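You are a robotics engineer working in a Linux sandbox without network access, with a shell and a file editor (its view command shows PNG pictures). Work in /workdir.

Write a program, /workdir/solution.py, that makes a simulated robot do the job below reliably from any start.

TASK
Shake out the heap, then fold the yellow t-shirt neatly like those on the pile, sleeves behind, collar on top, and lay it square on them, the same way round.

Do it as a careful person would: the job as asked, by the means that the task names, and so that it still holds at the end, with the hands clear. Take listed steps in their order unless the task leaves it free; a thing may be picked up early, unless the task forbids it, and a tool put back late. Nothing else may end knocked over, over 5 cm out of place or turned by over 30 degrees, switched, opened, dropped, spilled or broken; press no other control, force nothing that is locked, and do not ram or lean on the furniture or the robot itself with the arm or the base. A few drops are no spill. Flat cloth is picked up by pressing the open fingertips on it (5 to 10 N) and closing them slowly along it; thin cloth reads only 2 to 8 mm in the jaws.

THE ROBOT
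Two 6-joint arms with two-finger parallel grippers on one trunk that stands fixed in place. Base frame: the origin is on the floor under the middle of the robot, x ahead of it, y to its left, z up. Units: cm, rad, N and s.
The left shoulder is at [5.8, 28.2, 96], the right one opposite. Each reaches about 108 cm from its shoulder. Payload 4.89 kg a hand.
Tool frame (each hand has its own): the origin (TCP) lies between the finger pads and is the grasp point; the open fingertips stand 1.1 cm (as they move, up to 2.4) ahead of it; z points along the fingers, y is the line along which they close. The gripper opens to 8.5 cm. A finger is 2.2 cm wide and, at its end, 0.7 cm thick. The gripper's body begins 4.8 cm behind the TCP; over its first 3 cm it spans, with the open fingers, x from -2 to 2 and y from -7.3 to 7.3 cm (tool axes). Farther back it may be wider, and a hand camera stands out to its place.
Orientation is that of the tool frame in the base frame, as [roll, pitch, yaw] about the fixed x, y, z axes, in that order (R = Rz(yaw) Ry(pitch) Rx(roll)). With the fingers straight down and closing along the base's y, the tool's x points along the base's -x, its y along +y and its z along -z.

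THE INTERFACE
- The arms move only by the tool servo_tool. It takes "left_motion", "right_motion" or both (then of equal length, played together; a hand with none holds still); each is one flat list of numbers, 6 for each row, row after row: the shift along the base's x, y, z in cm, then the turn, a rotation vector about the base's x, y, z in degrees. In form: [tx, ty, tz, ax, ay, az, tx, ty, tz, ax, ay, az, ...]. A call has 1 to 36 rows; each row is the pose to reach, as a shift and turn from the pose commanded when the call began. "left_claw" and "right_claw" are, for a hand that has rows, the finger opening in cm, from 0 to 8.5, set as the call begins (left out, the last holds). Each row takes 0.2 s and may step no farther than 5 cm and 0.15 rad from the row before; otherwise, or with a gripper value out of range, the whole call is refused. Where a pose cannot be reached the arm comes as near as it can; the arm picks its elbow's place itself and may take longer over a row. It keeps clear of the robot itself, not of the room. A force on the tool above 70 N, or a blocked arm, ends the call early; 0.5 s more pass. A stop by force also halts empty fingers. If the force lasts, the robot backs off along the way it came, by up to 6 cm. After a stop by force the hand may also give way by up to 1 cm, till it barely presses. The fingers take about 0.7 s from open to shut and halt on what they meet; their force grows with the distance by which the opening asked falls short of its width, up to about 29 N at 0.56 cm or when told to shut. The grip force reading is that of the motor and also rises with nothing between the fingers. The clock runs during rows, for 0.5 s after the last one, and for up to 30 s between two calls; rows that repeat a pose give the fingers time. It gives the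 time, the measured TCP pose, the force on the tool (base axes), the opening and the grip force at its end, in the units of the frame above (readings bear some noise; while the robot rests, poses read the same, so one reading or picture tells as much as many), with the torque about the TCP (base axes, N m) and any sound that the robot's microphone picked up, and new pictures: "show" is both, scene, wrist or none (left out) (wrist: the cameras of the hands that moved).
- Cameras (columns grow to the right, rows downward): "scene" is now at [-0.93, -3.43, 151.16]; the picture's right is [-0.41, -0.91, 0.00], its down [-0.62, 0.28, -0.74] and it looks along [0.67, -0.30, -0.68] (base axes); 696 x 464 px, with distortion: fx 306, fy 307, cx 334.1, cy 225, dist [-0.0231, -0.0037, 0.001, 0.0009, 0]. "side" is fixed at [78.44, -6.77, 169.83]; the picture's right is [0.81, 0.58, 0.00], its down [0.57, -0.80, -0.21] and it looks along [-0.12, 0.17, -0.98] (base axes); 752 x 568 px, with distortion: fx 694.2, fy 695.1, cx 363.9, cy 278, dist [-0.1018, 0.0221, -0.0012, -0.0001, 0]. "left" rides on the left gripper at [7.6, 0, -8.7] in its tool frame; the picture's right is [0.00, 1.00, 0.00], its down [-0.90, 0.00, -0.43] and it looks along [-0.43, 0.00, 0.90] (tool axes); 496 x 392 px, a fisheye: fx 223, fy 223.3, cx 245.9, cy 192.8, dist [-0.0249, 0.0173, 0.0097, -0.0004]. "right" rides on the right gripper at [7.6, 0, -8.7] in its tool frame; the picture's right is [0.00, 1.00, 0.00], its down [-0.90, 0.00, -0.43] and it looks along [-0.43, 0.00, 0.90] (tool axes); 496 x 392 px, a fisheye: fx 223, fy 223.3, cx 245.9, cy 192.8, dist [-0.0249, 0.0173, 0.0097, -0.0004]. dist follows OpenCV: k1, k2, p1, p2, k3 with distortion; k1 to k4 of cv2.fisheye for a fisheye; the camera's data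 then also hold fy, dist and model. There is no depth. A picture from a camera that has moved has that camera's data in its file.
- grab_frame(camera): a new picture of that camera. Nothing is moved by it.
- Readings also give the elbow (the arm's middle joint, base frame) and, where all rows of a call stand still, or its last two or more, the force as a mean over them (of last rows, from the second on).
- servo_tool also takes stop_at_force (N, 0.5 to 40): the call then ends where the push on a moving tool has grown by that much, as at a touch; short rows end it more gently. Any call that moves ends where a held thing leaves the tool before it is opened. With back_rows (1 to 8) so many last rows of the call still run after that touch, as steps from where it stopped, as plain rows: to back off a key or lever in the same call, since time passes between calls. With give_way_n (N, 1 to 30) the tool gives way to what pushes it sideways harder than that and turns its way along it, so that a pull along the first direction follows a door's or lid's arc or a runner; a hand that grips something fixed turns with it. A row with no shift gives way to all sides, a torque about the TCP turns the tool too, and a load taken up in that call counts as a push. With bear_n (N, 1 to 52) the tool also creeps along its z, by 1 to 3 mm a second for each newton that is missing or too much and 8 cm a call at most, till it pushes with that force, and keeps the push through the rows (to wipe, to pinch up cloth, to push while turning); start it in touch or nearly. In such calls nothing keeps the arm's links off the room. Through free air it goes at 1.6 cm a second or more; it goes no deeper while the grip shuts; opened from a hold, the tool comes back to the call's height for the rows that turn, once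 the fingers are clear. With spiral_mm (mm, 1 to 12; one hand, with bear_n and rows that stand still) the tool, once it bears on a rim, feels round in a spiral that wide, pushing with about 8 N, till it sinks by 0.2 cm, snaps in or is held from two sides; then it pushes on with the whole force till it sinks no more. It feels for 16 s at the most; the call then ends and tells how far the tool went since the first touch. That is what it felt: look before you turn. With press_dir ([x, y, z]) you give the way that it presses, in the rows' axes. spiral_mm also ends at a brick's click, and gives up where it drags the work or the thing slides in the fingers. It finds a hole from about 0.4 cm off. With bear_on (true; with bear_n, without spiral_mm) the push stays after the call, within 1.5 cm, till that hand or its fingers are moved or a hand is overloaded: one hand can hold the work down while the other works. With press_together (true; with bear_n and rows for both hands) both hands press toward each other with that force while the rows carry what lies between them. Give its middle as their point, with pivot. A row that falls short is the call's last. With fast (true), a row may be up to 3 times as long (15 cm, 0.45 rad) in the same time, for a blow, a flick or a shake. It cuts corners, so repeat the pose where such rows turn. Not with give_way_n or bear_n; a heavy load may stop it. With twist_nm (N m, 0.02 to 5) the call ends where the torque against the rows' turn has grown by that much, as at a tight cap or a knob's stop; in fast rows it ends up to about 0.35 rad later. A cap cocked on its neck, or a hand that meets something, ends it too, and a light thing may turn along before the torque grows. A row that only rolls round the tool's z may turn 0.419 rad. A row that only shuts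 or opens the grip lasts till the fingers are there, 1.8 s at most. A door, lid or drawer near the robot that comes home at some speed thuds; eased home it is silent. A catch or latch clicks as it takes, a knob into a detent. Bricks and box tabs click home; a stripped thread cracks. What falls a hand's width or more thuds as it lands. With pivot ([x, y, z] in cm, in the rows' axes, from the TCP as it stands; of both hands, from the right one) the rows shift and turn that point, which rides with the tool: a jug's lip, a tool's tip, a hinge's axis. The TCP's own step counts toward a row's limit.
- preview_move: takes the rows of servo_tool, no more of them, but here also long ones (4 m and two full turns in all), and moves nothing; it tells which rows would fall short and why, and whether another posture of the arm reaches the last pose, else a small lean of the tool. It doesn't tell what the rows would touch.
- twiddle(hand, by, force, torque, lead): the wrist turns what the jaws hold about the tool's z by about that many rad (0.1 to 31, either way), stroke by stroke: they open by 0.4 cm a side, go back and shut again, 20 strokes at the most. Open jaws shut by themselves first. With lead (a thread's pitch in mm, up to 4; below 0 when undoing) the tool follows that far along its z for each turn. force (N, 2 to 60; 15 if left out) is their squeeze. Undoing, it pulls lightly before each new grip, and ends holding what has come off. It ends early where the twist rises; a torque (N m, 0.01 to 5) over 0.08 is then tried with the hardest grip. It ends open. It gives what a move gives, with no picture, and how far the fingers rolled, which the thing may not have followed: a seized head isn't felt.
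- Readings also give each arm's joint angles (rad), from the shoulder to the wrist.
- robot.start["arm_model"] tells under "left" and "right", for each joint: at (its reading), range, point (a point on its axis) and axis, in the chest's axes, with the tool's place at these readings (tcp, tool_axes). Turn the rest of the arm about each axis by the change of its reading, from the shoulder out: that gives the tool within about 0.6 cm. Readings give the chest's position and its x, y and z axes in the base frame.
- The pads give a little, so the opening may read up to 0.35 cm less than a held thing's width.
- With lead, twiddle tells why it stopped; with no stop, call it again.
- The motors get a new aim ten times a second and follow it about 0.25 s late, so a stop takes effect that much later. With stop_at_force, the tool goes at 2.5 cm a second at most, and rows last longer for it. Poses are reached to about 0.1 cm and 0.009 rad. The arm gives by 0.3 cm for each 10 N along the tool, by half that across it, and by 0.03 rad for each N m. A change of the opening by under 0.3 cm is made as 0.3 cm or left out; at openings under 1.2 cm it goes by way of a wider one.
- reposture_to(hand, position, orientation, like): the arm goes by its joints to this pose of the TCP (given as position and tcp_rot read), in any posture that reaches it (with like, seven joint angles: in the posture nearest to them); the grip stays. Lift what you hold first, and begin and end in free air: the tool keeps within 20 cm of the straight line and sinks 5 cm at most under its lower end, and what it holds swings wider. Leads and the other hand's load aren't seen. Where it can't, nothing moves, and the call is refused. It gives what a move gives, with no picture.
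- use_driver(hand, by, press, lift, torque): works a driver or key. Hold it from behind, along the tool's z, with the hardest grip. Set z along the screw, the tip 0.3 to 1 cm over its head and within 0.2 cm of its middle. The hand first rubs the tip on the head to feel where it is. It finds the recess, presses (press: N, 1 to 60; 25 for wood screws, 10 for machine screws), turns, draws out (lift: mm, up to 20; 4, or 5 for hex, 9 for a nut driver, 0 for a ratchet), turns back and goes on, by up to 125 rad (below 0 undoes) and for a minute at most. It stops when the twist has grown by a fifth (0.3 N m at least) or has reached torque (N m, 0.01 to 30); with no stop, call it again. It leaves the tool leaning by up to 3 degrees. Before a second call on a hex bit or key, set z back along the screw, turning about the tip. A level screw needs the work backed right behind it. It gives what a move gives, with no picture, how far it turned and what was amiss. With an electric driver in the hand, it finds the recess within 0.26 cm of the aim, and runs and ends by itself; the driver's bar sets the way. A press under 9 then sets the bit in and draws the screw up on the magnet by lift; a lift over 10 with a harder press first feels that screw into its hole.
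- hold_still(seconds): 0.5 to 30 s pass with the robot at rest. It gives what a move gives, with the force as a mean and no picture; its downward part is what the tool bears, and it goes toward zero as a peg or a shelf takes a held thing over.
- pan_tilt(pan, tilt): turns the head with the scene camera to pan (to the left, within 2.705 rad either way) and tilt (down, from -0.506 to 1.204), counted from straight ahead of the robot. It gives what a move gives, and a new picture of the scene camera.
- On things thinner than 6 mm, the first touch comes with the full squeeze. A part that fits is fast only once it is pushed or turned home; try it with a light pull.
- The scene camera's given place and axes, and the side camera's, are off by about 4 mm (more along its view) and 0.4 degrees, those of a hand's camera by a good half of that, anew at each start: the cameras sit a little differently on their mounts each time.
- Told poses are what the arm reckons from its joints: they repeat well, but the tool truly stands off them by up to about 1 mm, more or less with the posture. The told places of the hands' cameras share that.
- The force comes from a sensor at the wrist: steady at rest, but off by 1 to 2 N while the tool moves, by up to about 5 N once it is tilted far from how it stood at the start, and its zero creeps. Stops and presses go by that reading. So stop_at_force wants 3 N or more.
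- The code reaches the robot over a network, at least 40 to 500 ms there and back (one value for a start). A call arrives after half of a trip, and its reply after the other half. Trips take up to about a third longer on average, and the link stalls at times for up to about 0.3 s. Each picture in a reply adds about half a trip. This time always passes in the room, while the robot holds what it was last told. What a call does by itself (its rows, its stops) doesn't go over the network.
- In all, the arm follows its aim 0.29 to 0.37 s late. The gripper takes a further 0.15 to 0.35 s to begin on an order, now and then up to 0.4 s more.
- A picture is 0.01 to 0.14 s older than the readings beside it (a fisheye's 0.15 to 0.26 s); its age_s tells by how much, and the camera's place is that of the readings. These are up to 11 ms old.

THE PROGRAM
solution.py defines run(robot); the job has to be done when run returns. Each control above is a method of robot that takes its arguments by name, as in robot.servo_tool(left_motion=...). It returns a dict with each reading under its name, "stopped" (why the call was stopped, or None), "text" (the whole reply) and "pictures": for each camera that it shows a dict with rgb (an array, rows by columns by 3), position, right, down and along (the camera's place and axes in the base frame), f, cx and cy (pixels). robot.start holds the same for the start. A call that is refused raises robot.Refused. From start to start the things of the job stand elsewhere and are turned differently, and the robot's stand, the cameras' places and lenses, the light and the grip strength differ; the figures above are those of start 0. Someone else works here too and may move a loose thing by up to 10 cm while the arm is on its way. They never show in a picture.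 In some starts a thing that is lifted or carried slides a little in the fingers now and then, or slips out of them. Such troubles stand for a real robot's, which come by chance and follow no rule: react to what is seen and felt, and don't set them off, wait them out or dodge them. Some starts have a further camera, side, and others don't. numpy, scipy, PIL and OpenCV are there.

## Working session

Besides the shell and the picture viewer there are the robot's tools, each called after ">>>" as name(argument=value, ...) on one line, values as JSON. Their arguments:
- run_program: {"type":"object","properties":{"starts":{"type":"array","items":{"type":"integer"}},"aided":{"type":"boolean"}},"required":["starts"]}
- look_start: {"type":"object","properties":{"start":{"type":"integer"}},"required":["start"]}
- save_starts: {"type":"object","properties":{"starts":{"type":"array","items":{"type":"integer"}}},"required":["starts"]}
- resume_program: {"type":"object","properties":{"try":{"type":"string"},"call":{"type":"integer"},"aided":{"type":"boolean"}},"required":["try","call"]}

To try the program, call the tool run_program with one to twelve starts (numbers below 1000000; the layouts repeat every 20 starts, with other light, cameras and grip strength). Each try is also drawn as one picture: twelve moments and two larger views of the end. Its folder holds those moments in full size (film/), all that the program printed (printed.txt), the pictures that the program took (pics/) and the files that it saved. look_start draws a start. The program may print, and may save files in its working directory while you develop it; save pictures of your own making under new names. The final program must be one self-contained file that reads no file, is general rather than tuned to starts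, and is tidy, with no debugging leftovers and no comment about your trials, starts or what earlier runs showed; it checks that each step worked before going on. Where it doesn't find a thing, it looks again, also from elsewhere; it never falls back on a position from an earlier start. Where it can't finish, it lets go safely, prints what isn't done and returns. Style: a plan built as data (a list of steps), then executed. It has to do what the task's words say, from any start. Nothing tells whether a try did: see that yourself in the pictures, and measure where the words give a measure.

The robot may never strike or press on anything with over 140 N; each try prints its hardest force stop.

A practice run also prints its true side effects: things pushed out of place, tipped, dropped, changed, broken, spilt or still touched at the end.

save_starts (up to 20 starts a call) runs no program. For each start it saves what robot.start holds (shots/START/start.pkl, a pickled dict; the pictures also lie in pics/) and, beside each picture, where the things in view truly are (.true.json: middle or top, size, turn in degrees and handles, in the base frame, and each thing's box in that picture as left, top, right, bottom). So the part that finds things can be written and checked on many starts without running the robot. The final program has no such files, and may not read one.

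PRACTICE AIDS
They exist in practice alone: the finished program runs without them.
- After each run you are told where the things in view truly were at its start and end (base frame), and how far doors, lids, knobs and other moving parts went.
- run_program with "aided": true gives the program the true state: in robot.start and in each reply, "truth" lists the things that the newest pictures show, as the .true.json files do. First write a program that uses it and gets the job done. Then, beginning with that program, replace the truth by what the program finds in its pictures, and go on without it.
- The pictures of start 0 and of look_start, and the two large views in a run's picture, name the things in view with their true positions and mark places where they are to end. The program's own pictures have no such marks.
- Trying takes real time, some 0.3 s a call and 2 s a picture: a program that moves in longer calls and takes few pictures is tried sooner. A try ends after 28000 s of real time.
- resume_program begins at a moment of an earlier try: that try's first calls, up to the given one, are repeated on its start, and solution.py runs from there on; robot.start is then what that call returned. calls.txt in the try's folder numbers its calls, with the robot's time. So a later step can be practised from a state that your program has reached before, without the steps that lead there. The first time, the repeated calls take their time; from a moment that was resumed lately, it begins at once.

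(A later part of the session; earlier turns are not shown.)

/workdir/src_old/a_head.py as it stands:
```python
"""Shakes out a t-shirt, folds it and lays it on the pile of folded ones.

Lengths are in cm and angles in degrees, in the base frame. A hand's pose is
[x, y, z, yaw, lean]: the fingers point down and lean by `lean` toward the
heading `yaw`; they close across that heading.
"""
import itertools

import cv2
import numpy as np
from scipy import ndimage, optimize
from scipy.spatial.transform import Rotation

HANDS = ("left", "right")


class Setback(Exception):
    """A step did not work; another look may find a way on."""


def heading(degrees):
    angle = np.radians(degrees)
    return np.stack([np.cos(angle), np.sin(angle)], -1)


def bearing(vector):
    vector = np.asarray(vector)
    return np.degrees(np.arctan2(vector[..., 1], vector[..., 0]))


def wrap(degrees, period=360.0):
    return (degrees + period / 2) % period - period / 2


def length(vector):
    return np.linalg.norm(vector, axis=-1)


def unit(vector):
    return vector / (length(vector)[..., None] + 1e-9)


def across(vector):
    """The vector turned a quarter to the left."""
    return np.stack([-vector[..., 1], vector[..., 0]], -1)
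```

View /workdir/tmp/a.png

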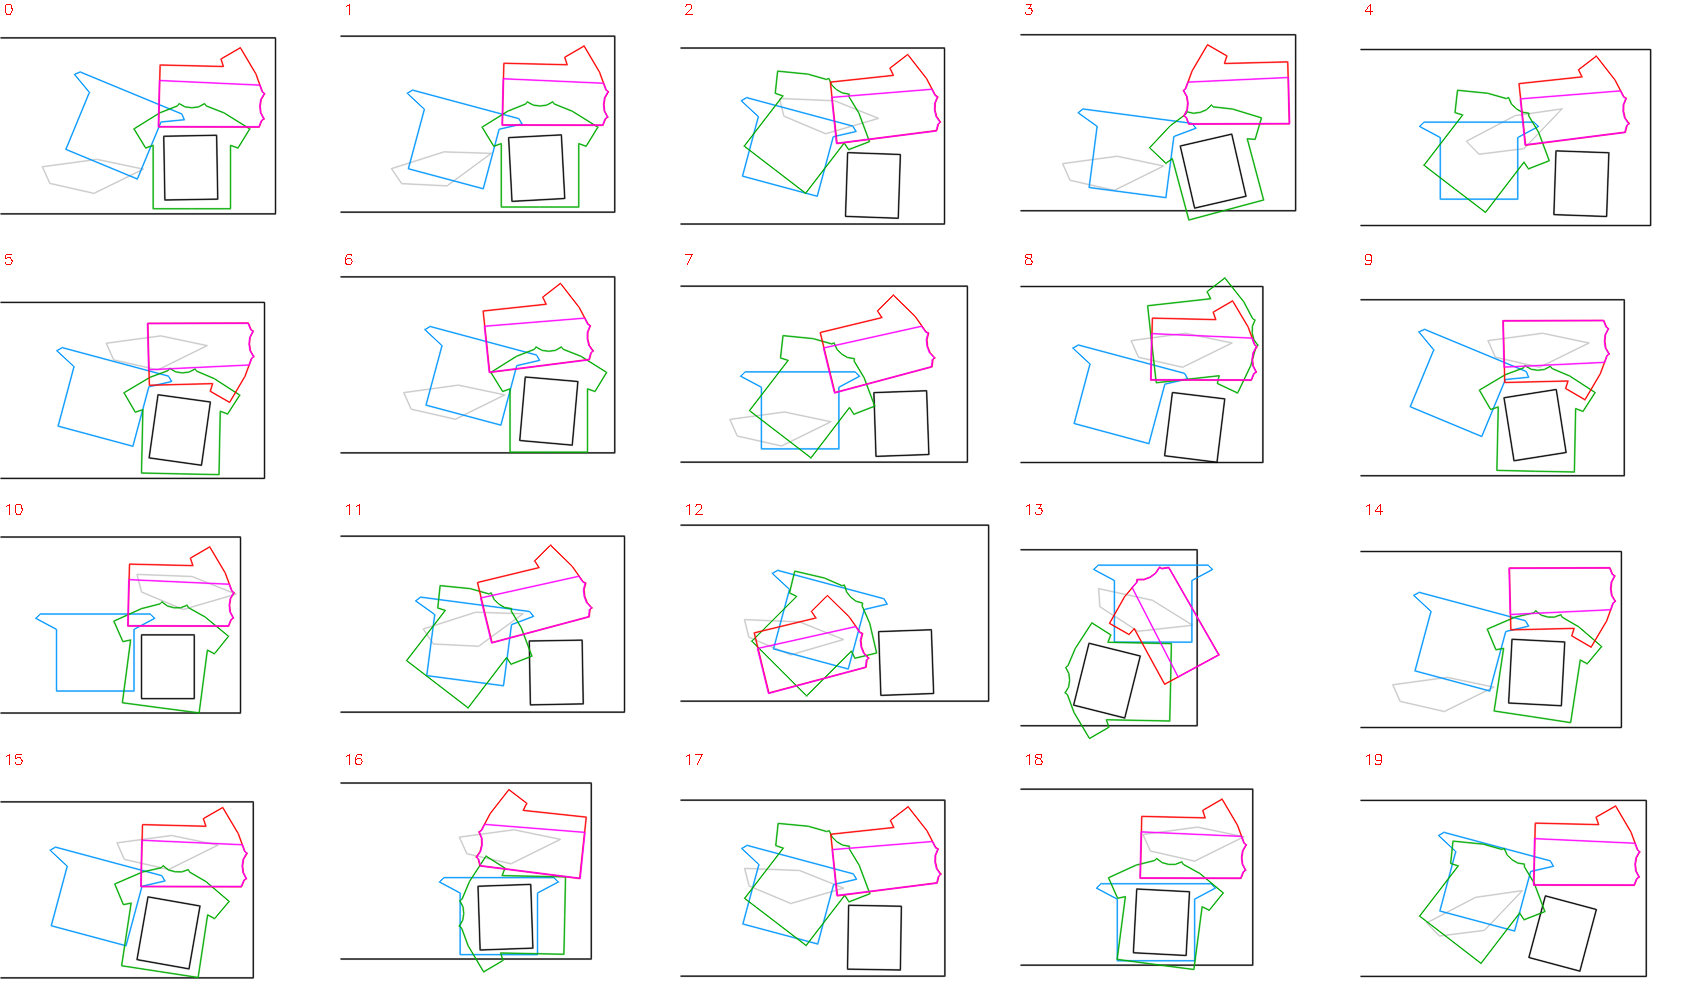

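```bash
cd /workdir; ls; wc -l src/*.py; cat src/a_head.py src/b_arm.py src/c_cam.py
```

```text
__pycache__
cam.py
dev.py
devx.py
fake.py
layouts.json
mont.py
pics
plc.py
runs
shots
solution.py
src
src_old
start0
tab.py
tmp
   86 src/a_head.py
  308 src/b_arm.py
  120 src/c_cam.py
  121 src/d_fit.py
  195 src/e_see.py
  261 src/f_act.py
  259 src/g_job.py
 1350 total
"""Shakes out a t-shirt, folds it and lays it on the pile of folded ones.

The shirt is spread face up, each side is tucked under along a line from hem to
shoulder, and the strip is lifted by its middle, so that the hem falls behind the
chest, and laid on the pile. After each move a hand's camera shows how it lies.

Lengths are in cm and angles in degrees, in the base frame. A hand's pose is
[x, y, z, yaw, tilt x, tilt y]: the fingers point down and close across the
heading `yaw`, and then the whole hand leans so that they point toward `tilt`.
"""
import itertools
from dataclasses import dataclass

import cv2
import numpy as np
from scipy import ndimage, optimize
from scipy.spatial.transform import Rotation

HANDS = ("left", "right")


class Setback(Exception):
    """A step did not work; another look may find a way on."""


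def heading(degrees):
    angle = np.radians(degrees)
    return np.stack([np.cos(angle), np.sin(angle)], -1)


def bearing(vector):
    vector = np.asarray(vector)
    return np.degrees(np.arctan2(vector[..., 1], vector[..., 0]))


def wrap(degrees, period=360.0):
    return (degrees + period / 2) % period - period / 2


def length(vector):
    return np.linalg.norm(vector, axis=-1)


def unit(vector):
    return vector / (length(vector)[..., None] + 1e-9)


def across(vector):
    """The vector turned a quarter to the left."""
    return np.stack([-vector[..., 1], vector[..., 0]], -1)


def lattice(*ranges):
    """All combinations of some values, one in each row."""
    return np.stack(np.meshgrid(*ranges, indexing="ij"), -1).reshape(-1, len(ranges))


def at_height(points, height):
    return np.concatenate([points, np.full(np.shape(points)[:-1] + (1,), height)], -1)


def spaced(polygon, gap, closed=True):
    """Points evenly along a polygon's edges."""
    corners = np.vstack([polygon, polygon[:1]]) if closed else np.asarray(polygon)
    run = np.concatenate([[0], np.cumsum(length(np.diff(corners, axis=0)))])
    marks = np.linspace(0, run[-1], max(int(run[-1] / gap), 3), endpoint=not closed)
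    return np.stack([np.interp(marks, run, corners[:, k]) for k in range(2)], 1)


def box(size):
    return np.array([(-1, -1), (1, -1), (1, 1), (-1, 1)]) * np.asarray(size) / 2


class Frame:
    """Axes on the table: the second runs along a heading, the first to the right of that."""

    def __init__(self, origin, yaw):
        self.origin, self.yaw = np.asarray(origin, float), float(yaw)
        self.axes = np.array([-across(heading(yaw)), heading(yaw)])

    def out(self, points):
        return self.origin + np.asarray(points, float) @ self.axes

    def into(self, points):
        return (points - self.origin) @ self.axes.T


# ---------------------------------------------------------------- the arms

UPPER_ARM, FOREARM, WRIST_LINK, HAND_LENGTH = 42.5, 39.2, 10.0, 24.2
SHOULDER_OFFSET, WRIST_OFFSET = 13.8, 13.3
LEAST_SPAN, LEAST_RADIUS = 14.0, 25.5
LEANS = np.array(sorted(np.arange(-30.0, 86.0, 3.0), key=abs))


def tool_axes(poses):
    way, tilt = heading(poses[..., 3]), poses[..., 4:]
    angle, axis = np.radians(length(tilt))[..., None], at_height(-across(unit(tilt)), 0.0)
    upright = at_height(-way, 0.0), at_height(across(way), 0.0), at_height(0 * way, -1.0)
    return [v * np.cos(angle) + np.cross(axis, v) * np.sin(angle)
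            + axis * (axis * v).sum(-1, keepdims=True) * (1 - np.cos(angle)) for v in upright]


class Arm:
    """Where an arm's links are for a pose of its hand, with the elbow up."""

    def __init__(self, start, hand):
        self.side = 1.0 if hand == "left" else -1.0
        self.base = np.add(start["arm_model"][hand]["point"][0], start["chest position"])

    def azimuth(self, point):
        return bearing(np.asarray(point)[..., :2] - self.base[:2])

    def reach(self, points, height, most_lean):
        """How far inside the arm's reach points at a height are, if the hand may lean outward."""
        lean = np.radians(np.linspace(0, most_lean, 12))
        rise = height - self.base[2] + HAND_LENGTH * np.cos(lean) - WRIST_LINK * np.sin(lean)
        wrist = np.sqrt(np.maximum((UPPER_ARM + FOREARM - 1) ** 2 - rise ** 2, 0)) + WRIST_LINK * np.cos(lean)
        farthest = (np.hypot(wrist, WRIST_OFFSET) + HAND_LENGTH * np.sin(lean)).max()
        radius = length(points - self.base[:2])
        return np.minimum(farthest - radius, radius - LEAST_RADIUS - 2)

    def wrist(self, poses):
        """The wrist's two joints, the arm's plane, and the reach that is left."""
        x, _, z = tool_axes(poses)
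        outer = poses[..., :3] - HAND_LENGTH * z
        radius = np.maximum(length((outer - self.base)[..., :2]), WRIST_OFFSET + 1)
        turn = self.azimuth(outer) + self.side * np.degrees(np.arcsin(WRIST_OFFSET / radius))
        normal = at_height(across(heading(turn)), 0.0)
        link = np.cross(z, normal)
        bend = length(link)
        link = unit(link)
        inner = outer - WRIST_LINK * link
        span = length(inner + self.side * WRIST_OFFSET * normal - self.base)
        spare = np.minimum.reduce([
            UPPER_ARM + FOREARM - 0.8 - span, span - LEAST_SPAN, radius - LEAST_RADIUS, 40 * (bend - 0.5),
            150 * ((x * -link).sum(-1) + 0.96), 88 - length(poses[..., 4:])])
        return outer, inner, normal, spare

    def least_lean(self, poses, spare=1.0):
        """The poses, leaning as much more, outward or inward, as it takes to reach them."""
        poses = np.array(poses, float)
        flat = poses.reshape(-1, 6)
        short = self.wrist(flat)[3] < spare
        trials = np.repeat(flat[short, None], len(LEANS), 1)
        trials[..., 4:] += LEANS[:, None] * heading(self.azimuth(trials))
        flat[short] = trials[np.arange(len(trials)), np.argmax(np.minimum(self.wrist(trials)[3], spare), 1)]
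        return poses

    def balls(self, poses):
        """Spheres that cover the arm: their centres and radii."""
        x, y, z = tool_axes(poses)
        outer, inner, normal, _ = self.wrist(poses)
        inward = -self.side * normal
        hinge = inner - WRIST_OFFSET * inward
        span = np.minimum(length(hinge - self.base), UPPER_ARM + FOREARM)[..., None]
        way = unit(hinge - self.base)
        along = (span ** 2 + UPPER_ARM ** 2 - FOREARM ** 2) / (2 * span)
        rise = np.sqrt(np.maximum(UPPER_ARM ** 2 - along ** 2, 0))
        elbow = self.base + along * way + rise * np.cross(way, normal)
        shoulder, knee = self.base + SHOULDER_OFFSET * inward, elbow + SHOULDER_OFFSET * inward
        tcp = poses[..., :3]
        parts = [(shoulder + (knee - shoulder) * k / 7, 7.4 if k in (0, 7) else 5.8) for k in range(8)]
        parts += [(self.base + 0 * tcp, 8.0), (knee + 2 * inward, 6.2), (elbow + 6 * inward, 6.2)]
        parts += [(elbow + (hinge - elbow) * k / 7, 6.2 if k == 0 else 4.6) for k in range(8)]
        parts += [(hinge - 2 * inward, 4.5), ((hinge + inner) / 2, 4.3),
                  (inner + 0.2 * (inner - outer), 4.6), ((inner + outer) / 2, 4.3)]
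        parts += [(tcp - back * z, 4.6) for back in (26, 20, 15)] + [(tcp - 10 * z, 3.9)]
        parts += [(tcp - 15 * z - 4 * x, 2.6), (tcp - 9.8 * z + 8.1 * x, 2.2)]
        parts += [(tcp - 6.5 * z + side * 4.2 * y, 2.4) for side in (1, -1)]
        parts += [(tcp - 1.0 * z + side * 1.5 * y, 1.3) for side in (1, -1)]
        return np.stack([p for p, _ in parts], -2), np.array([r for _, r in parts])


@dataclass
class Room:
    """The table, the wall behind it, the pile on its board and whatever else lies about."""
    height: float
    front: float
    back: float
    right: float
    left: float
    board: Frame
    board_size: np.ndarray
    pile_top: float
    clutter: np.ndarray

    def off_pile(self, points):
        out = abs(self.board.into(points[..., :2])) - self.board_size / 2
        return length(np.maximum(out, 0)) + np.minimum(out.max(-1), 0)

    def off_things(self, points):
        gaps = [length(points - thing) - 3.0 for thing in self.clutter]
        return np.minimum.reduce([self.off_pile(points), *gaps])

    def inside(self, points):
        x, y = points[..., 0], points[..., 1]
        return np.minimum.reduce([x - self.front, self.back - x, y - self.right, self.left - y])

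    def clearance(self, centres, radii):
        above, beside = centres[..., 2] - self.pile_top, self.off_pile(centres)
        pile = np.where(beside > 0, np.hypot(beside, np.maximum(above, 0)), above)
        gaps = np.minimum.reduce([centres[..., 2] - self.height, self.back - 2 - centres[..., 0], pile])
        return (gaps - radii).min(-1)


def by_hand(keys):
    return {hand: [key[hand] for key in keys] for hand in keys[0]}


class Body:
    """Both arms: builds paths, checks them and plays them on the robot."""

    def __init__(self, robot):
        self.robot, self.state = robot, robot.start
        self.arms = {hand: Arm(robot.start, hand) for hand in HANDS}
        self.room = None

    def call(self, name, **arguments):
        try:
            reply = getattr(self.robot, name)(**arguments)
        except self.robot.Refused as refusal:
            raise Setback(f"the robot refused: {refusal}") from None
        if "left_position" in reply:
            self.state = reply
        return reply

    def turn(self, hand):
        return Rotation.from_euler("xyz", self.state[hand + "_tcp_rot"])

    def pose(self, hand):
        _, y, z = self.turn(hand).as_matrix().T
        place = self.state[hand + "_position"]
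        tilt = np.degrees(np.arccos(np.clip(-z[2], -1, 1))) * unit(z[:2])
        y = Rotation.from_rotvec([*across(tilt), 0], degrees=True).apply(y)
        azimuth = self.arms[hand].azimuth(place)
        return np.array([*place, azimuth + wrap(bearing(y) - 90 - azimuth), *tilt])

    def poses(self, hands=HANDS):
        return {hand: self.pose(hand) for hand in hands}

    def width(self, hand):
        return self.state[hand + "_width"]

    def options(self, hand, point, yaw, stiff, level):
        """The best poses at a point that are in reach and clear of the room, and their costs.

        `stiff` is how many degrees of lean one degree off the yaw is worth. With `level`
        both fingertips stay at the same height."""
        arm = self.arms[hand]
        if level:
            twist, lean = lattice(np.arange(-90, 91, 7.5), np.arange(-25, 46, 5.0)).T
            tilt = lean[:, None] * heading(yaw + twist)
        else:
            twist, lean, way = lattice(np.arange(-90, 91, 30.0), np.arange(0, 86, 6.0), np.arange(0, 360, 30.0)).T
            twist, lean, way = (values[(lean > 0) | (way == 0)] for values in (twist, lean, way))
            tilt = lean[:, None] * heading(arm.azimuth(point) + way)
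        trials = np.column_stack([np.tile(point, (len(tilt), 1)), yaw + twist, tilt])
        reach = arm.wrist(trials)[3] - 1e3 * (abs(trials[:, 3] - arm.azimuth(point)) > 165)
        cost = stiff * abs(twist) + abs(lean) + 25 * np.maximum(1.0 - reach, 0) + 1e3 * (reach < 0)
        order = np.argsort(cost)[:48]
        trials, cost = trials[order], cost[order]
        if self.room is not None:
            gaps = self.room.clearance(*arm.balls(trials))
            cost += (gaps < 0) * (500 - 50 * gaps)
        order = np.argsort(cost)
        return trials[order], cost[order]

    def stances(self, points, yaws, stiff=2.0, level=False):
        """The best poses for one or both hands that keep the arms off each other."""
        choices = {hand: self.options(hand, point, yaws[hand], stiff, level) for hand, point in points.items()}
        poses = {hand: trials[0] for hand, (trials, _) in choices.items()}
        if len(poses) == 1 or self.apart(poses["left"], poses["right"]) > 0.5:
            return poses
        (lefts, left_cost), (rights, right_cost) = choices["left"], choices["right"]
        gaps = self.apart(lefts[:, None], rights[None])
        cost = left_cost[:, None] + right_cost + 60 * np.maximum(0.5 - gaps, 0)
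        i, j = np.unravel_index(cost.argmin(), cost.shape)
        return {"left": lefts[i], "right": rights[j]}

    def apart(self, left, right):
        """The room that poses of the two hands leave between the arms."""
        (a, a_radii), (b, b_radii) = self.arms["left"].balls(left), self.arms["right"].balls(right)
        square = (a * a).sum(-1)[..., None] + (b * b).sum(-1)[..., None, :] - 2 * a @ np.swapaxes(b, -1, -2)
        return (np.sqrt(np.maximum(square, 0)) - a_radii[:, None] - b_radii).min((-2, -1)) - 2.5

    def route(self, keys, begin=None, step=4.7, swing=7.8):
        """Rows through key poses (a list for each hand), at most a step apart."""
        begin = begin or self.poses()
        hands = list(keys)
        knots = np.stack([np.array([begin[hand], *keys[hand]], float) for hand in hands], 1)
        shares = np.linspace(0, 1, 9)[1:, None, None]
        fine = np.concatenate([knots[:1]] + [a + (b - a) * shares for a, b in zip(knots, knots[1:])])
        for i, hand in enumerate(hands):
            fine[1:-1, i] = self.arms[hand].least_lean(fine[1:-1, i], 0.3)
        change = np.diff(fine, axis=0)
        turned = abs(change[..., 3]) + length(change[..., 4:])
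        need = np.maximum(length(change[..., :3]) / step, turned / swing).max(1).reshape(-1, 8) + 1e-6
        need *= (np.ceil(need.sum(1) - 0.02).clip(1) / need.sum(1))[:, None]
        clock = np.concatenate([[0], np.cumsum(need)])
        ticks = np.arange(1, round(clock[-1]) + 1)
        return {hand: np.stack([np.interp(ticks, clock, fine[:, i, k]) for k in range(6)], 1)
                for i, hand in enumerate(hands)}

    def margin(self, rows, begin=None):
        """The least room that is left along the rows: below zero they cannot be played."""
        begin = begin or self.poses()
        gaps = [self.apart(*(rows.get(hand, begin[hand][None]) for hand in HANDS)).min()]
        for hand, poses in rows.items():
            gaps.append(self.arms[hand].wrist(poses)[3].min())
            if self.room is not None:
                gaps.append(self.room.clearance(*self.arms[hand].balls(poses)).min())
        return min(gaps)

    def course_margin(self, keys):
        """The margin along key poses from the first on, with a hand that has none parked."""
        begin = {**{hand: self.parked(hand) for hand in HANDS}, **keys[0]}
        return self.margin(self.route(by_hand(keys), begin, step=7.0, swing=15.0), begin)

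    def play(self, rows, show=None, **options):
        count = len(next(iter(rows.values())))
        for first in range(0, count, 36):
            for hand, poses in rows.items():
                poses = poses[first:first + 36]
                turns = Rotation.from_matrix(np.stack(tool_axes(poses), -1)) * self.turn(hand).inv()
                shifts = poses[:, :3] - self.state[hand + "_position"]
                options[hand + "_motion"] = np.hstack([shifts, turns.as_rotvec(degrees=True)]).ravel().tolist()
            if show and first + 36 >= count:
                options["show"] = show
            reply = self.call("servo_tool", **options)
            if reply["stopped"]:
                break
            if any(length(self.pose(hand)[:3] - poses[:first + 36][-1, :3]) > 2.0 for hand, poses in rows.items()):
                raise Setback("a move fell short")
        return reply

    def go(self, keys, step=4.7, claw=None, rest=0, **options):
        """Moves through key poses (each for one or both hands); a setback if the hands don't arrive."""
        rows = self.route(by_hand(keys), step=step)
        rows = {hand: np.vstack([poses] + [poses[-1]] * rest) for hand, poses in rows.items()}
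        if claw is not None:
            options.update({hand + "_claw": claw for hand in rows})
        reply = self.play(rows, **options)
        if reply["stopped"]:
            raise Setback("a move was stopped: " + reply["stopped"])
        return reply

    def nudge(self, hands, shift=(0.0, 0.0), rows=1, claw=None, **options):
        """Shifts hands a little along the table, or holds them still."""
        for hand in hands:
            options[hand + "_motion"] = [float(value) for k in range(1, rows + 1)
                                         for value in (*np.multiply(shift, k / rows), 0, 0, 0, 0)]
            if claw is not None:
                options[hand + "_claw"] = claw
        return self.call("servo_tool", **options)

    def above(self, poses, rise):
        return {hand: self.arms[hand].least_lean(pose + [0, 0, rise, 0, 0, 0]) for hand, pose in poses.items()}

    def parked(self, hand):
        yaw = 35.0 if hand == "left" else -5.0
        return np.array([*(self.arms[hand].base[:2] + 52 * heading(yaw)), 108.0, yaw, 0.0, 0.0])

    def transit(self, goals, **options):
        """Takes empty hands to their goals, clear of the room and of each other; a hand with none parks."""
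        begin = self.poses()
        goals = {hand: goals.get(hand, self.parked(hand)) for hand in HANDS}
        ceiling = self.room.height + 17 if self.room is not None else 0.0

        def ways(hand):
            here, there = (self.arms[hand].least_lean([*pose[:2], max(pose[2], ceiling), *pose[3:]])
                           for pose in (begin[hand], goals[hand]))
            aside = self.parked(hand)
            middles = [[there, there], [here, here], [aside, aside], [aside, there]]
            return [[here, *middle, there, goals[hand]] for middle in middles]

        best = None
        for i, j in sorted(itertools.product(range(4), repeat=2), key=sum):
            keys, last = [], begin
            for left, right in zip(ways("left")[i], ways("right")[j]):
                if max(abs(left - last["left"]).max(), abs(right - last["right"]).max()) > 0.3:
                    last = {"left": left, "right": right}
                    keys.append(last)
            keys = keys or [goals]
            rows = self.route(by_hand(keys), begin)
            margin = self.margin({hand: poses[min(2, len(poses) - 1):] for hand, poses in rows.items()})
            if best is None or margin > best[0]:
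                best = margin, keys
            if margin >= -0.2:
                break
        if best[0] < -1.5:
            raise Setback("there is no clear way for the arms")
        return self.go(best[1], **options)


# ---------------------------------------------------------------- the cameras

def lens(offsets):
    """Where a fisheye shows offsets (right, down, along), in radians from its middle."""
    radius = length(offsets[..., :2])
    return unit(offsets[..., :2]) * np.arctan2(radius, offsets[..., 2])[..., None]


def in_view(angles, opening=8.5):
    """How far directions are from the rim of a hand camera's picture and from the gripper in it."""
    side, down = abs(angles[..., 0]), angles[..., 1]
    inner = 0.038 * opening - 0.04
    finger = np.maximum.reduce([0.04 + 0.008 * opening - down, inner - side,
                                np.minimum(side - inner - 0.15 - 1.2 * down, 0.3 - down)])
    return np.minimum.reduce([1.06 - length(angles), down + 0.85, 0.53 - down, finger])


def project(picture, points):
    """Pixel places of points in a hand camera's picture, and whether it shows them."""
    angles = lens((points - picture["position"]) @ np.array([picture[axis] for axis in ("right", "down", "along")]).T)
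    square = (angles ** 2).sum(-1, keepdims=True)
    bent = angles * np.polyval([*picture["dist"][::-1], 1.0], square)
    pixels = bent * [picture["f"], picture["fy"]] + [picture["cx"], picture["cy"]]
    framed = ((pixels >= 1) & (pixels <= np.subtract(picture["rgb"].shape[1::-1], 2))).all(-1)
    return pixels, framed & (in_view(angles, picture["opening"]) > 0)


class Grid:
    """A square of a level plane, as seen from above: x runs up the rows and y to the left."""

    def __init__(self, centre, half, scale):
        self.scale, self.size = scale, int(2 * half * scale)
        self.corner = np.asarray(centre[:2], float) + half
        steps = np.arange(self.size) / scale
        self.points = self.corner - np.stack(np.meshgrid(steps, steps, indexing="ij"), -1)

    def cells(self, points):
        return (self.corner - points) * self.scale

    def at(self, image, points):
        cells = np.moveaxis(self.cells(np.asarray(points, float)), -1, 0)
        return ndimage.map_coordinates(image, cells.reshape(2, -1), order=1, mode="nearest").reshape(cells.shape[1:])

    def view(self, picture, height):
        """The picture laid on the plane at a height, and the cells that it shows."""
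        pixels, seen = project(picture, at_height(self.points, height))
        pixels = pixels.astype(np.float32)
        return cv2.remap(picture["rgb"], pixels[..., 0], pixels[..., 1], cv2.INTER_CUBIC).astype(np.float32), seen

    def fill(self, points):
        """The cells within the convex hull of points."""
        mask = np.zeros((self.size, self.size), np.uint8)
        hull = cv2.convexHull(np.round(self.cells(points)[:, ::-1] * 16).astype(np.int32))
        return cv2.fillConvexPoly(mask, hull, 1, shift=4) > 0

    def outline(self, mask):
        contours = cv2.findContours(mask.astype(np.uint8), cv2.RETR_EXTERNAL, cv2.CHAIN_APPROX_NONE)[0]
        return self.corner - max(contours, key=len)[:, 0, ::-1] / self.scale

    def depth(self, mask):
        """Distance from the mask's edge: above zero inside it, below zero outside."""
        inner, outer = (cv2.distanceTransform(m.astype(np.uint8), cv2.DIST_L2, 5) for m in (mask, ~mask))
        return np.where(mask, inner - 0.5, 0.5 - outer) / self.scale

    def area(self, mask):
        return mask.sum() / self.scale ** 2

    def opened(self, mask, radius):
        """The mask without the parts that are too narrow for a disc."""
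        core = self.depth(mask) > radius
        return mask & (self.depth(core) >= -radius) if core.any() else core

    def pieces(self, mask, least):
        """The mask's connected parts of at least an area, the largest first."""
        labels, count = ndimage.label(mask)
        sizes = np.bincount(labels.ravel(), minlength=count + 1)[1:] / self.scale ** 2
        return [labels == k + 1 for k in np.argsort(-sizes) if sizes[k] >= least]


def tints(image):
    """For each cell, the logarithms of red and blue against green, and that of green."""
    red, green, blue = np.moveaxis(np.log(cv2.GaussianBlur(image, (0, 0), 0.7).clip(0) + 4), -1, 0)
    return np.dstack([red - green, blue - green, green])


class Sight:
    """A picture laid on a level plane, and what is yellow or blue in it."""

    def __init__(self, grid, picture, height):
        self.grid, self.picture, self.height = grid, picture, height
        self.image, self.seen = grid.view(picture, height)
        self.tint = tints(self.image)
        self.red, self.blue, self.light = np.moveaxis(self.tint - picture["ground"], -1, 0)
        glare = np.clip((self.image[..., 1] - 170) / 60, 0, 1)
        self.yellow = self.seen & (self.blue < 0.12 * glare - 0.32) & (self.red < 0.33) & (self.light > -1.7)
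        self.azure = self.seen & (self.blue - self.red > 0.55) & (self.light > -1.2)

    def shadow_of(self, polygon, top):
        """The cells that a block on the plane covers in this view."""
        eye = self.picture["position"]
        cast = eye[:2] + (polygon - eye[:2]) * (eye[2] - self.height) / (eye[2] - top)
        return self.grid.fill(np.vstack([polygon, cast]))


def ground_tint(picture):
    """The tint of the table: the commonest one of the warm, fairly light parts of a picture."""
    tint = tints(picture["rgb"].astype(np.float32))[::3, ::3].reshape(-1, 3)
    warmth = tint[:, 0] - tint[:, 1]
    wood = (warmth > 0.12) & (tint[:, 1] > -0.45) & (tint[:, 2] > np.percentile(tint[:, 2], 55))
    return np.median(tint[wood] if wood.sum() > 200 else tint, 0)


def rectangle(points, yaw):
    """The smallest rectangle round points: its frame, turned as near as can be to a heading, and size."""
    angle = cv2.minAreaRect(points.astype(np.float32))[2]
    frame = Frame([0, 0], yaw + wrap(angle - yaw, 90))
    low, high = frame.into(points).min(0), frame.into(points).max(0)
    return Frame(frame.out((low + high) / 2), frame.yaw), high - low
```

```bash
cd /workdir; cat src/d_fit.py src/e_see.py
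```

```text
# ---------------------------------------------------------------- the shape of a t-shirt

# Half the outline of a t-shirt that lies flat: across from its middle, and up from its hem.
PATTERN = np.array([(0, 0), (17.6, 0), (17.6, 28.8), (21, 27.6), (26.3, 36.3), (14.6, 43.6), (6.5, 46.8),
                    (5.8, 47.8), (3, 46.3), (0, 45.9)])
HALF_WIDTH, SHIRT_LENGTH = PATTERN[1, 0], PATTERN[:, 1].max()
SIDES = (1, -1)


def mirrored(points):
    return np.vstack([points, np.asarray(points)[::-1] * [-1, 1]])


def refine(misses, guesses, scales):
    fits = [optimize.least_squares(lambda step: misses(guess + step * scales), np.ones(len(scales)), loss="cauchy",
                                   f_scale=0.6, diff_step=0.05, max_nfev=20) for guess in np.subtract(guesses, scales)]
    best = int(np.argmin([fit.cost for fit in fits]))
    return guesses[best] + (fits[best].x - 1) * scales, fits[best].fun


def find_print(sight, within):
    """The middle of the print within a mask, and the heading from its dark part to its red one."""
    grid = sight.grid
    ink = ndimage.binary_opening(within & sight.seen & ~sight.yellow, iterations=2)
    red, dark = ink & (sight.red > 0.33), ink & (sight.red < 0.1) & (sight.blue > -0.15) & (sight.light < -0.45)
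    reds, darks = grid.pieces(red, 4), grid.pieces(dark, 12)
    if not reds and not darks:
        return None, None
    middles = [grid.points[pieces[0]].mean(0) for pieces in (reds, darks) if pieces]
    whole = len(middles) == 2 and 4 < length(middles[0] - middles[1]) < 10
    return np.mean(middles, 0), bearing(middles[0] - middles[1]) if whole else None


class Shirt:
    """How the shirt lies on the table, as far as a picture tells."""

    def __init__(self, sight, mask):
        self.sight, self.grid, self.mask = sight, sight.grid, mask
        self.depth, self.area = self.grid.depth(mask), self.grid.area(mask)
        self.outline = spaced(self.grid.outline(mask), 0.5)
        self.centre = self.grid.points[mask].mean(0)
        self.print, self.print_yaw = find_print(sight, mask)
        self.front, self.size, self.flat = self.fit_front() if self.print_yaw is not None else (None, 0.0, False)

    def within(self, points):
        return self.grid.at(self.depth, points)

    def inset(self, point, distance):
        """A place a little inside a point of the outline, and the heading into the cloth there."""
        near = self.mask & (length(self.grid.points - point) < 4.5)
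        inward = unit(self.grid.points[near].mean(0) - point)
        return point + distance * inward, bearing(inward)

    def tips(self):
        """The middles and areas of the narrow ends that stick out of a heap."""
        narrow = ndimage.binary_opening(self.mask & ~self.grid.opened(self.mask, 2.6), iterations=2)
        return [(self.grid.points[piece].mean(0), self.grid.area(piece)) for piece in self.grid.pieces(narrow, 0.4)]

    def corners(self):
        """The two points of the outline that are farthest apart, and the one farthest from their line."""
        gaps = length(self.outline[:, None] - self.outline)
        first, second = self.outline[list(np.unravel_index(gaps.argmax(), gaps.shape))]
        return first, second, self.outline[abs((self.outline - first) @ across(second - first)).argmax()]

    def extent(self, frame, places, axis):
        """Where the cloth begins and ends along one axis of a frame, at places on the other."""
        steps = np.arange(-32.0, 56.0, 0.2)
        points = np.stack(np.broadcast_arrays(steps, np.reshape(places, (-1, 1)))[::1 - 2 * axis], -1)
        cloth = self.within(frame.out(points)) > 0
        return steps[cloth.argmax(1)] * cloth.any(1), steps[::-1][cloth[:, ::-1].argmax(1)] * cloth.any(1)

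    def fit_skirt(self):
        """The frame in which the hem and the sides next to it lie open, if they do."""
        edges = mirrored(spaced([(0.5, 0), (HALF_WIDTH, 0), (HALF_WIDTH, 20)], 1.5, False))
        bare = mirrored(spaced([(0.5, -3), (HALF_WIDTH + 3, -3), (HALF_WIDTH + 3, 18)], 3.0, False))
        inner = lattice(np.arange(-13, 14, 6.5), np.arange(4, 23, 6.0))
        shifts = lattice(np.arange(-6, 7, 2.0), np.arange(-28, -11, 2.0))[:, None]
        trials = []
        for yaw in np.arange(0, 360, 6.0):
            frame = Frame(self.centre, yaw)
            on, off, under = (self.within(frame.out(part + shifts)) for part in (edges, bare, inner))
            cost = abs(on).clip(0, 3).mean(1) + (off + 1).clip(0, 3).mean(1) + (1 - under).clip(0, 3).mean(1)
            if self.print is not None:
                cost += 0.15 * abs(frame.into(self.print)[0] - shifts[:, 0, 0])
            if self.print_yaw is not None:
                cost += abs(wrap(yaw - self.print_yaw)) > 50
            trials.append((cost.min(), *frame.out(shifts[cost.argmin(), 0]), yaw))
        pose, misses = refine(lambda pose: self.within(Frame(pose[:2], pose[2]).out(edges)),
                              np.array([min(trials)[1:]]), np.array([1, 1, 3]))
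        found = self.area > 1080 and abs(misses).clip(0, 4).mean() < (1.4 if self.area > 1450 else 0.85)
        return Frame(pose[:2], pose[2]) if found else None

    def fit_front(self):
        """For a shirt that lies face up: its frame (from print, collar and hem), its length, and if it is flat."""
        hem = spaced([(-7.5, 0), (7.5, 0)], 1.0, False)
        collar = mirrored(spaced([(8.0, 46.2), *PATTERN[6:]], 0.7, False)) - [0, SHIRT_LENGTH]

        def misses(pose):
            frame, (size, hem_skew, collar_skew) = Frame(pose[:2], pose[2]), pose[3:]
            edges = np.vstack([hem + hem[:, ::-1] * hem_skew, collar + collar[:, :1] * [0, collar_skew] + [0, size]])
            priors = [2 * frame.into(self.print)[0], 5 * hem_skew, 8 * collar_skew]
            return np.append(self.within(frame.out(edges)), priors)

        guesses = []
        for turn in (-8, 0, 8):
            frame = Frame(self.print, self.print_yaw + turn)
            low, high = (np.median(ends) for ends in self.extent(frame, [-2, 0, 2], 1))
            guesses.append([*frame.out([0, low]), frame.yaw, high - low + 1.8, 0, 0])
        pose, miss = refine(misses, np.array(guesses), np.array([1, 1, 2, 1, 0.05, 0.05]))
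        if pose[3] < 30 or abs(miss).mean() > 0.6 or abs(pose[4:]).max() > 0.4:
            return None, 0.0, False
        flat = abs(pose[3] - SHIRT_LENGTH) < 2.8 and abs(miss).mean() < 0.35 and abs(pose[4:]).max() < 0.22
        return Frame(pose[:2], pose[2]), pose[3], flat

    def edge(self, side):
        """A side's edge as a line (its distance from the middle at hem and collar), and its greatest bulge."""
        levels = np.linspace(2.5, self.size - 5.5, 40)
        distances = side * self.extent(self.front, levels, 0)[int(side > 0)]
        line = np.polyfit(levels, distances, 1)
        return np.polyval(line, [0, self.size]), abs(distances - np.polyval(line, levels)).max()

# ---------------------------------------------------------------- looking

USUAL_TABLE = 75.0
LOOKOUTS = ((52, 25), (48, -12), (48, 65), (72, 20))


def find_board(sights):
    """The points of the blue board that lies under something yellow."""
    grid = sights[0].grid
    azure, yellow = (np.any([getattr(sight, colour) for sight in sights], 0) for colour in ("azure", "yellow"))
    rims = [azure & (grid.depth(piece) > -5) for piece in grid.pieces(yellow, 80)]
    rim = max(rims, key=np.sum, default=azure & False)
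    pieces = grid.pieces(rim, 3)
    return grid.points[np.any(pieces, 0)] if pieces and grid.area(rim) > 15 else None


def find_level(pictures, grid, heights, chosen):
    """The height at which two pictures agree best on the cells that `chosen` picks from each."""
    def likeness(height):
        sights = [Sight(grid, picture, height) for picture in pictures]
        cells = ndimage.binary_erosion(chosen(sights[0]) & chosen(sights[1]), iterations=3)
        a, b = ((sight.tint - cv2.GaussianBlur(sight.tint, (0, 0), 2.0))[cells] * [1, 1, 0.5] for sight in sights)
        return (a * b).sum() / np.sqrt((a * a).sum() * (b * b).sum() + 1e-9)

    rough = max(heights, key=likeness)
    return max(rough + np.arange(-0.8, 0.9, 0.2), key=likeness)


def find_edge(sights, start, way, stretch):
    """How far from a point the table goes on in a direction, judged along a stretch across it."""
    steps = np.arange(0.0, 100.0, 0.5)
    lines = start + steps[:, None, None] * way + np.arange(*stretch, 1.0)[:, None] * across(way)
    strength, known = np.zeros(len(steps)), np.zeros(len(steps), bool)
    for sight in sights:
        grid = sight.grid
        plain = grid.at(grid.depth(sight.seen & ~sight.yellow & ~sight.azure), lines) > 2
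        change = np.dstack([grid.at(layer, lines + way) - grid.at(layer, lines - way)
                            for layer in (sight.red, sight.blue, 0.3 * sight.light)])
        for k in np.flatnonzero(plain.sum(1) >= 12):
            strength[k], known[k] = max(strength[k], length(np.median(change[k, plain[k]], 0))), True
    found = np.flatnonzero(strength > 0.055)
    if len(found):
        return steps[found[0] + strength[found[0]:found[0] + 5].argmax()]
    return steps[known].max() if known.any() else 0.0


def survey(pictures, centre):
    """The room, from two pictures of one camera on either side of the pile and one of the other."""
    def bare(sight):
        return sight.seen & (sight.grid.depth(sight.yellow | sight.azure) < -1.5)

    def cloth(sight):
        return sight.seen & (sight.grid.depth(sight.yellow) > -2.5) & (length(sight.grid.points - centre) < 17)

    height = find_level(pictures[:2], Grid(centre, 48, 1.5), USUAL_TABLE + np.arange(-12, 12.5, 1.0), bare)
    points = find_board([Sight(Grid(centre, 36, 4), picture, height + 0.7) for picture in pictures[:2]])
    if points is None:
        raise Setback("the pile is not to be seen")
    board, size = rectangle(points, 0.0)
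    centre = board.origin
    top = find_level(pictures[:2], Grid(centre, 20, 3), height + np.arange(1.0, 16.0, 0.8), cloth)
    grid = Grid(centre + [20, 25], 95, 2)
    sights = [Sight(grid, picture, height) for picture in pictures]
    rim = size.max() / 2
    front, back, right, left = (
        centre[axis] + sign * (rim + find_edge(sights, centre + sign * rim * way, sign * way, stretch))
        for axis, sign, way, stretch in ((0, -1, heading(0), (-45, 25)), (0, 1, heading(0), (-25, 45)),
                                         (1, -1, heading(90), (-12, 50)), (1, 1, heading(90), (-50, 12))))
    room = Room(height, front, back, right, left, board, size, top, np.zeros((0, 2)))
    odd = np.any([sight.seen & ((sight.blue - sight.red > 0.35) | (sight.light < -1.0))
                  & (grid.depth(sight.yellow) < -6) for sight in sights[:2]], 0)
    odd &= (room.inside(grid.points) > 3) & (room.off_pile(grid.points) > 4)
    for piece in grid.pieces(ndimage.binary_closing(odd, iterations=4), 12):
        room.clutter = np.vstack([room.clutter, spaced(grid.outline(piece), 4.0)])
    return room, sights


class Eyes:
    """Takes the hands' cameras to where they see something."""

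    def __init__(self, body):
        self.body = body
        self.mounts = {}
        for hand in HANDS:
            picture, back = body.state["pictures"][hand], body.turn(hand).inv()
            self.mounts[hand] = (back.apply(picture["position"] - np.array(body.state[hand + "_position"])),
                                 back.apply([picture[axis] for axis in ("right", "down", "along")]))

    def picture(self, hand):
        """The picture of a hand's camera that came with the last reply."""
        picture = self.body.state["pictures"][hand]
        return dict(picture, opening=self.body.width(hand), ground=ground_tint(picture))

    def from_above(self, places):
        """Pictures from hands that hang high over places on the table."""
        goals = {hand: self.body.arms[hand].least_lean([*place, USUAL_TABLE + 46, 0, 0, 0])
                 for hand, place in places.items()}
        self.body.transit(goals, claw=8.5, rest=1, show="wrist")
        return [self.picture(hand) for hand in places]

    def find_room(self):
        picture = self.picture("left")
        for lookout in (*LOOKOUTS, None):
            points = find_board([Sight(Grid(picture["position"], 70, 2), picture, USUAL_TABLE)])
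            if points is not None:
                break
            if lookout is None:
                raise Setback("the pile is not to be seen")
            picture, = self.from_above({"left": lookout})
        centre = (points.min(0) + points.max(0)) / 2
        pictures = self.from_above({"left": centre + [-2, -20]})
        pictures += self.from_above({"left": centre + [12, 26], "right": centre + [10, -24]})
        self.body.room, sights = survey(pictures, centre)
        return sights

    def look(self, points, height, distance):
        """A picture of points at a height, from as nearly overhead and as near a distance as can be."""
        body = self.body
        centre = (points.min(0) + points.max(0)) / 2
        best = None
        for hand, arm in body.arms.items():
            azimuth = arm.azimuth(centre)
            out, aside, rise, yaw = lattice(np.arange(-20, 13, 4.0), [-8, 0, 8], [0, 5, 10, 15], np.arange(-90, 91, 45)).T
            places = Frame(centre, azimuth).out(np.column_stack([aside, out]))
            poses = arm.least_lean(np.column_stack([places, height + distance + rise, azimuth + yaw, 0 * places]))
            axes = np.stack(tool_axes(poses), 1)
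            eyes = poses[:, :3] + self.mounts[hand][0] @ axes
            offsets = (at_height(points, height) - eyes[:, None]) @ np.swapaxes(self.mounts[hand][1] @ axes, 1, 2)
            gaps = np.minimum.reduce([arm.wrist(poses)[3], body.room.clearance(*arm.balls(poses)), body.apart(
                *(poses if other == hand else body.parked(other) for other in HANDS)) - 1])
            cost = 500 * np.maximum(0.03 - in_view(lens(offsets)).min(1), 0) + length(eyes[:, :2] - centre)
            cost += 0.5 * rise + 0.06 * abs(yaw) + 1e3 * (gaps < 0)
            if best is None or cost.min() < best[0]:
                best = cost.min(), hand, poses[cost.argmin()]
        body.transit({best[1]: best[2]}, claw=8.5, rest=1, show="wrist")
        return self.picture(best[1])


    def cloth_in(self, sight):
        """The largest piece of yellow cloth that lies beside the pile, with its print."""
        room, grid = self.body.room, sight.grid
        pile = sight.shadow_of(room.board.out(box(room.board_size)), room.pile_top + 1)
        pieces = grid.pieces(sight.yellow & ~pile & (room.inside(grid.points) > -12), 70)
        if not pieces:
            return None
        return ndimage.binary_fill_holes(ndimage.binary_closing(pieces[0], iterations=2))

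    def find_shirt(self, outline):
        """Looks where the shirt should be, and elsewhere till the whole of it is in view."""
        room = self.body.room
        places = [[(room.front + room.back) / 2, y] for y in np.linspace(room.right + 20, min(room.left - 20, 95), 3)]
        for attempt in range(7):
            picture = self.look(outline, room.height, 26 + 4 * min(attempt, 3))
            grid = Grid((outline.min(0) + outline.max(0)) / 2, 48, 4)
            sight = Sight(grid, picture, room.height + 0.3)
            mask = self.cloth_in(sight)
            if mask is None:
                outline = places[attempt % 3] + box([60, 60])
                continue
            framed = np.pad(sight.seen[1:-1, 1:-1], 1)
            if grid.depth(framed)[mask].min() > 0.7:
                return Shirt(sight, mask)
            outline = spaced(grid.outline(grid.depth(mask) > -5), 6.0)
        raise Setback("the shirt is not to be seen")

    def view_pile(self):
        """Measures the pile from overhead: its frame (toward the collars), its size, and the print on top."""
        room = self.body.room
        for distance in (24, 36):
            picture = self.look(room.board.out(box(room.board_size + distance - 18)), room.pile_top, distance)
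            grid = Grid(room.board.origin, 30, 5)
            points = find_board([Sight(grid, picture, room.height + 0.8)])
            if points is not None:
                board, size = rectangle(points, room.board.yaw)
                if abs(size - room.board_size).max() < 2.5:
                    room.board = board
                    break
        sight = Sight(grid, picture, room.pile_top - 0.8)
        pieces = [piece for piece in grid.pieces(grid.opened(sight.yellow, 0.5), 100)
                  if room.off_pile(grid.points[piece].mean(0)) < 0]
        if not pieces:
            raise Setback("the pile is not to be seen")
        spots = room.board.into(grid.points[pieces[0]])
        low, high = np.percentile(spots, [0.4, 99.6], 0)
        mark, _ = find_print(sight, grid.fill(grid.points[pieces[0]]))
        turned = mark is not None and room.board.into(mark)[1] > (low[1] + high[1]) / 2
        return Frame(room.board.out((low + high) / 2), room.board.yaw + 180 * turned), high - low, mark

    def still_there(self, shirt, hand, point):
        """Whether a hand that hangs over a point sees the cloth there as it lay."""
        grid = Grid(point, 7, 3)
        sight = Sight(grid, self.picture(hand), self.body.room.height + 0.3)
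        cells = sight.seen & (shirt.within(grid.points) > 1.0) & (length(grid.points - point) < 7)
        return grid.area(cells) < 6 or sight.yellow[cells].mean() > 0.55
```

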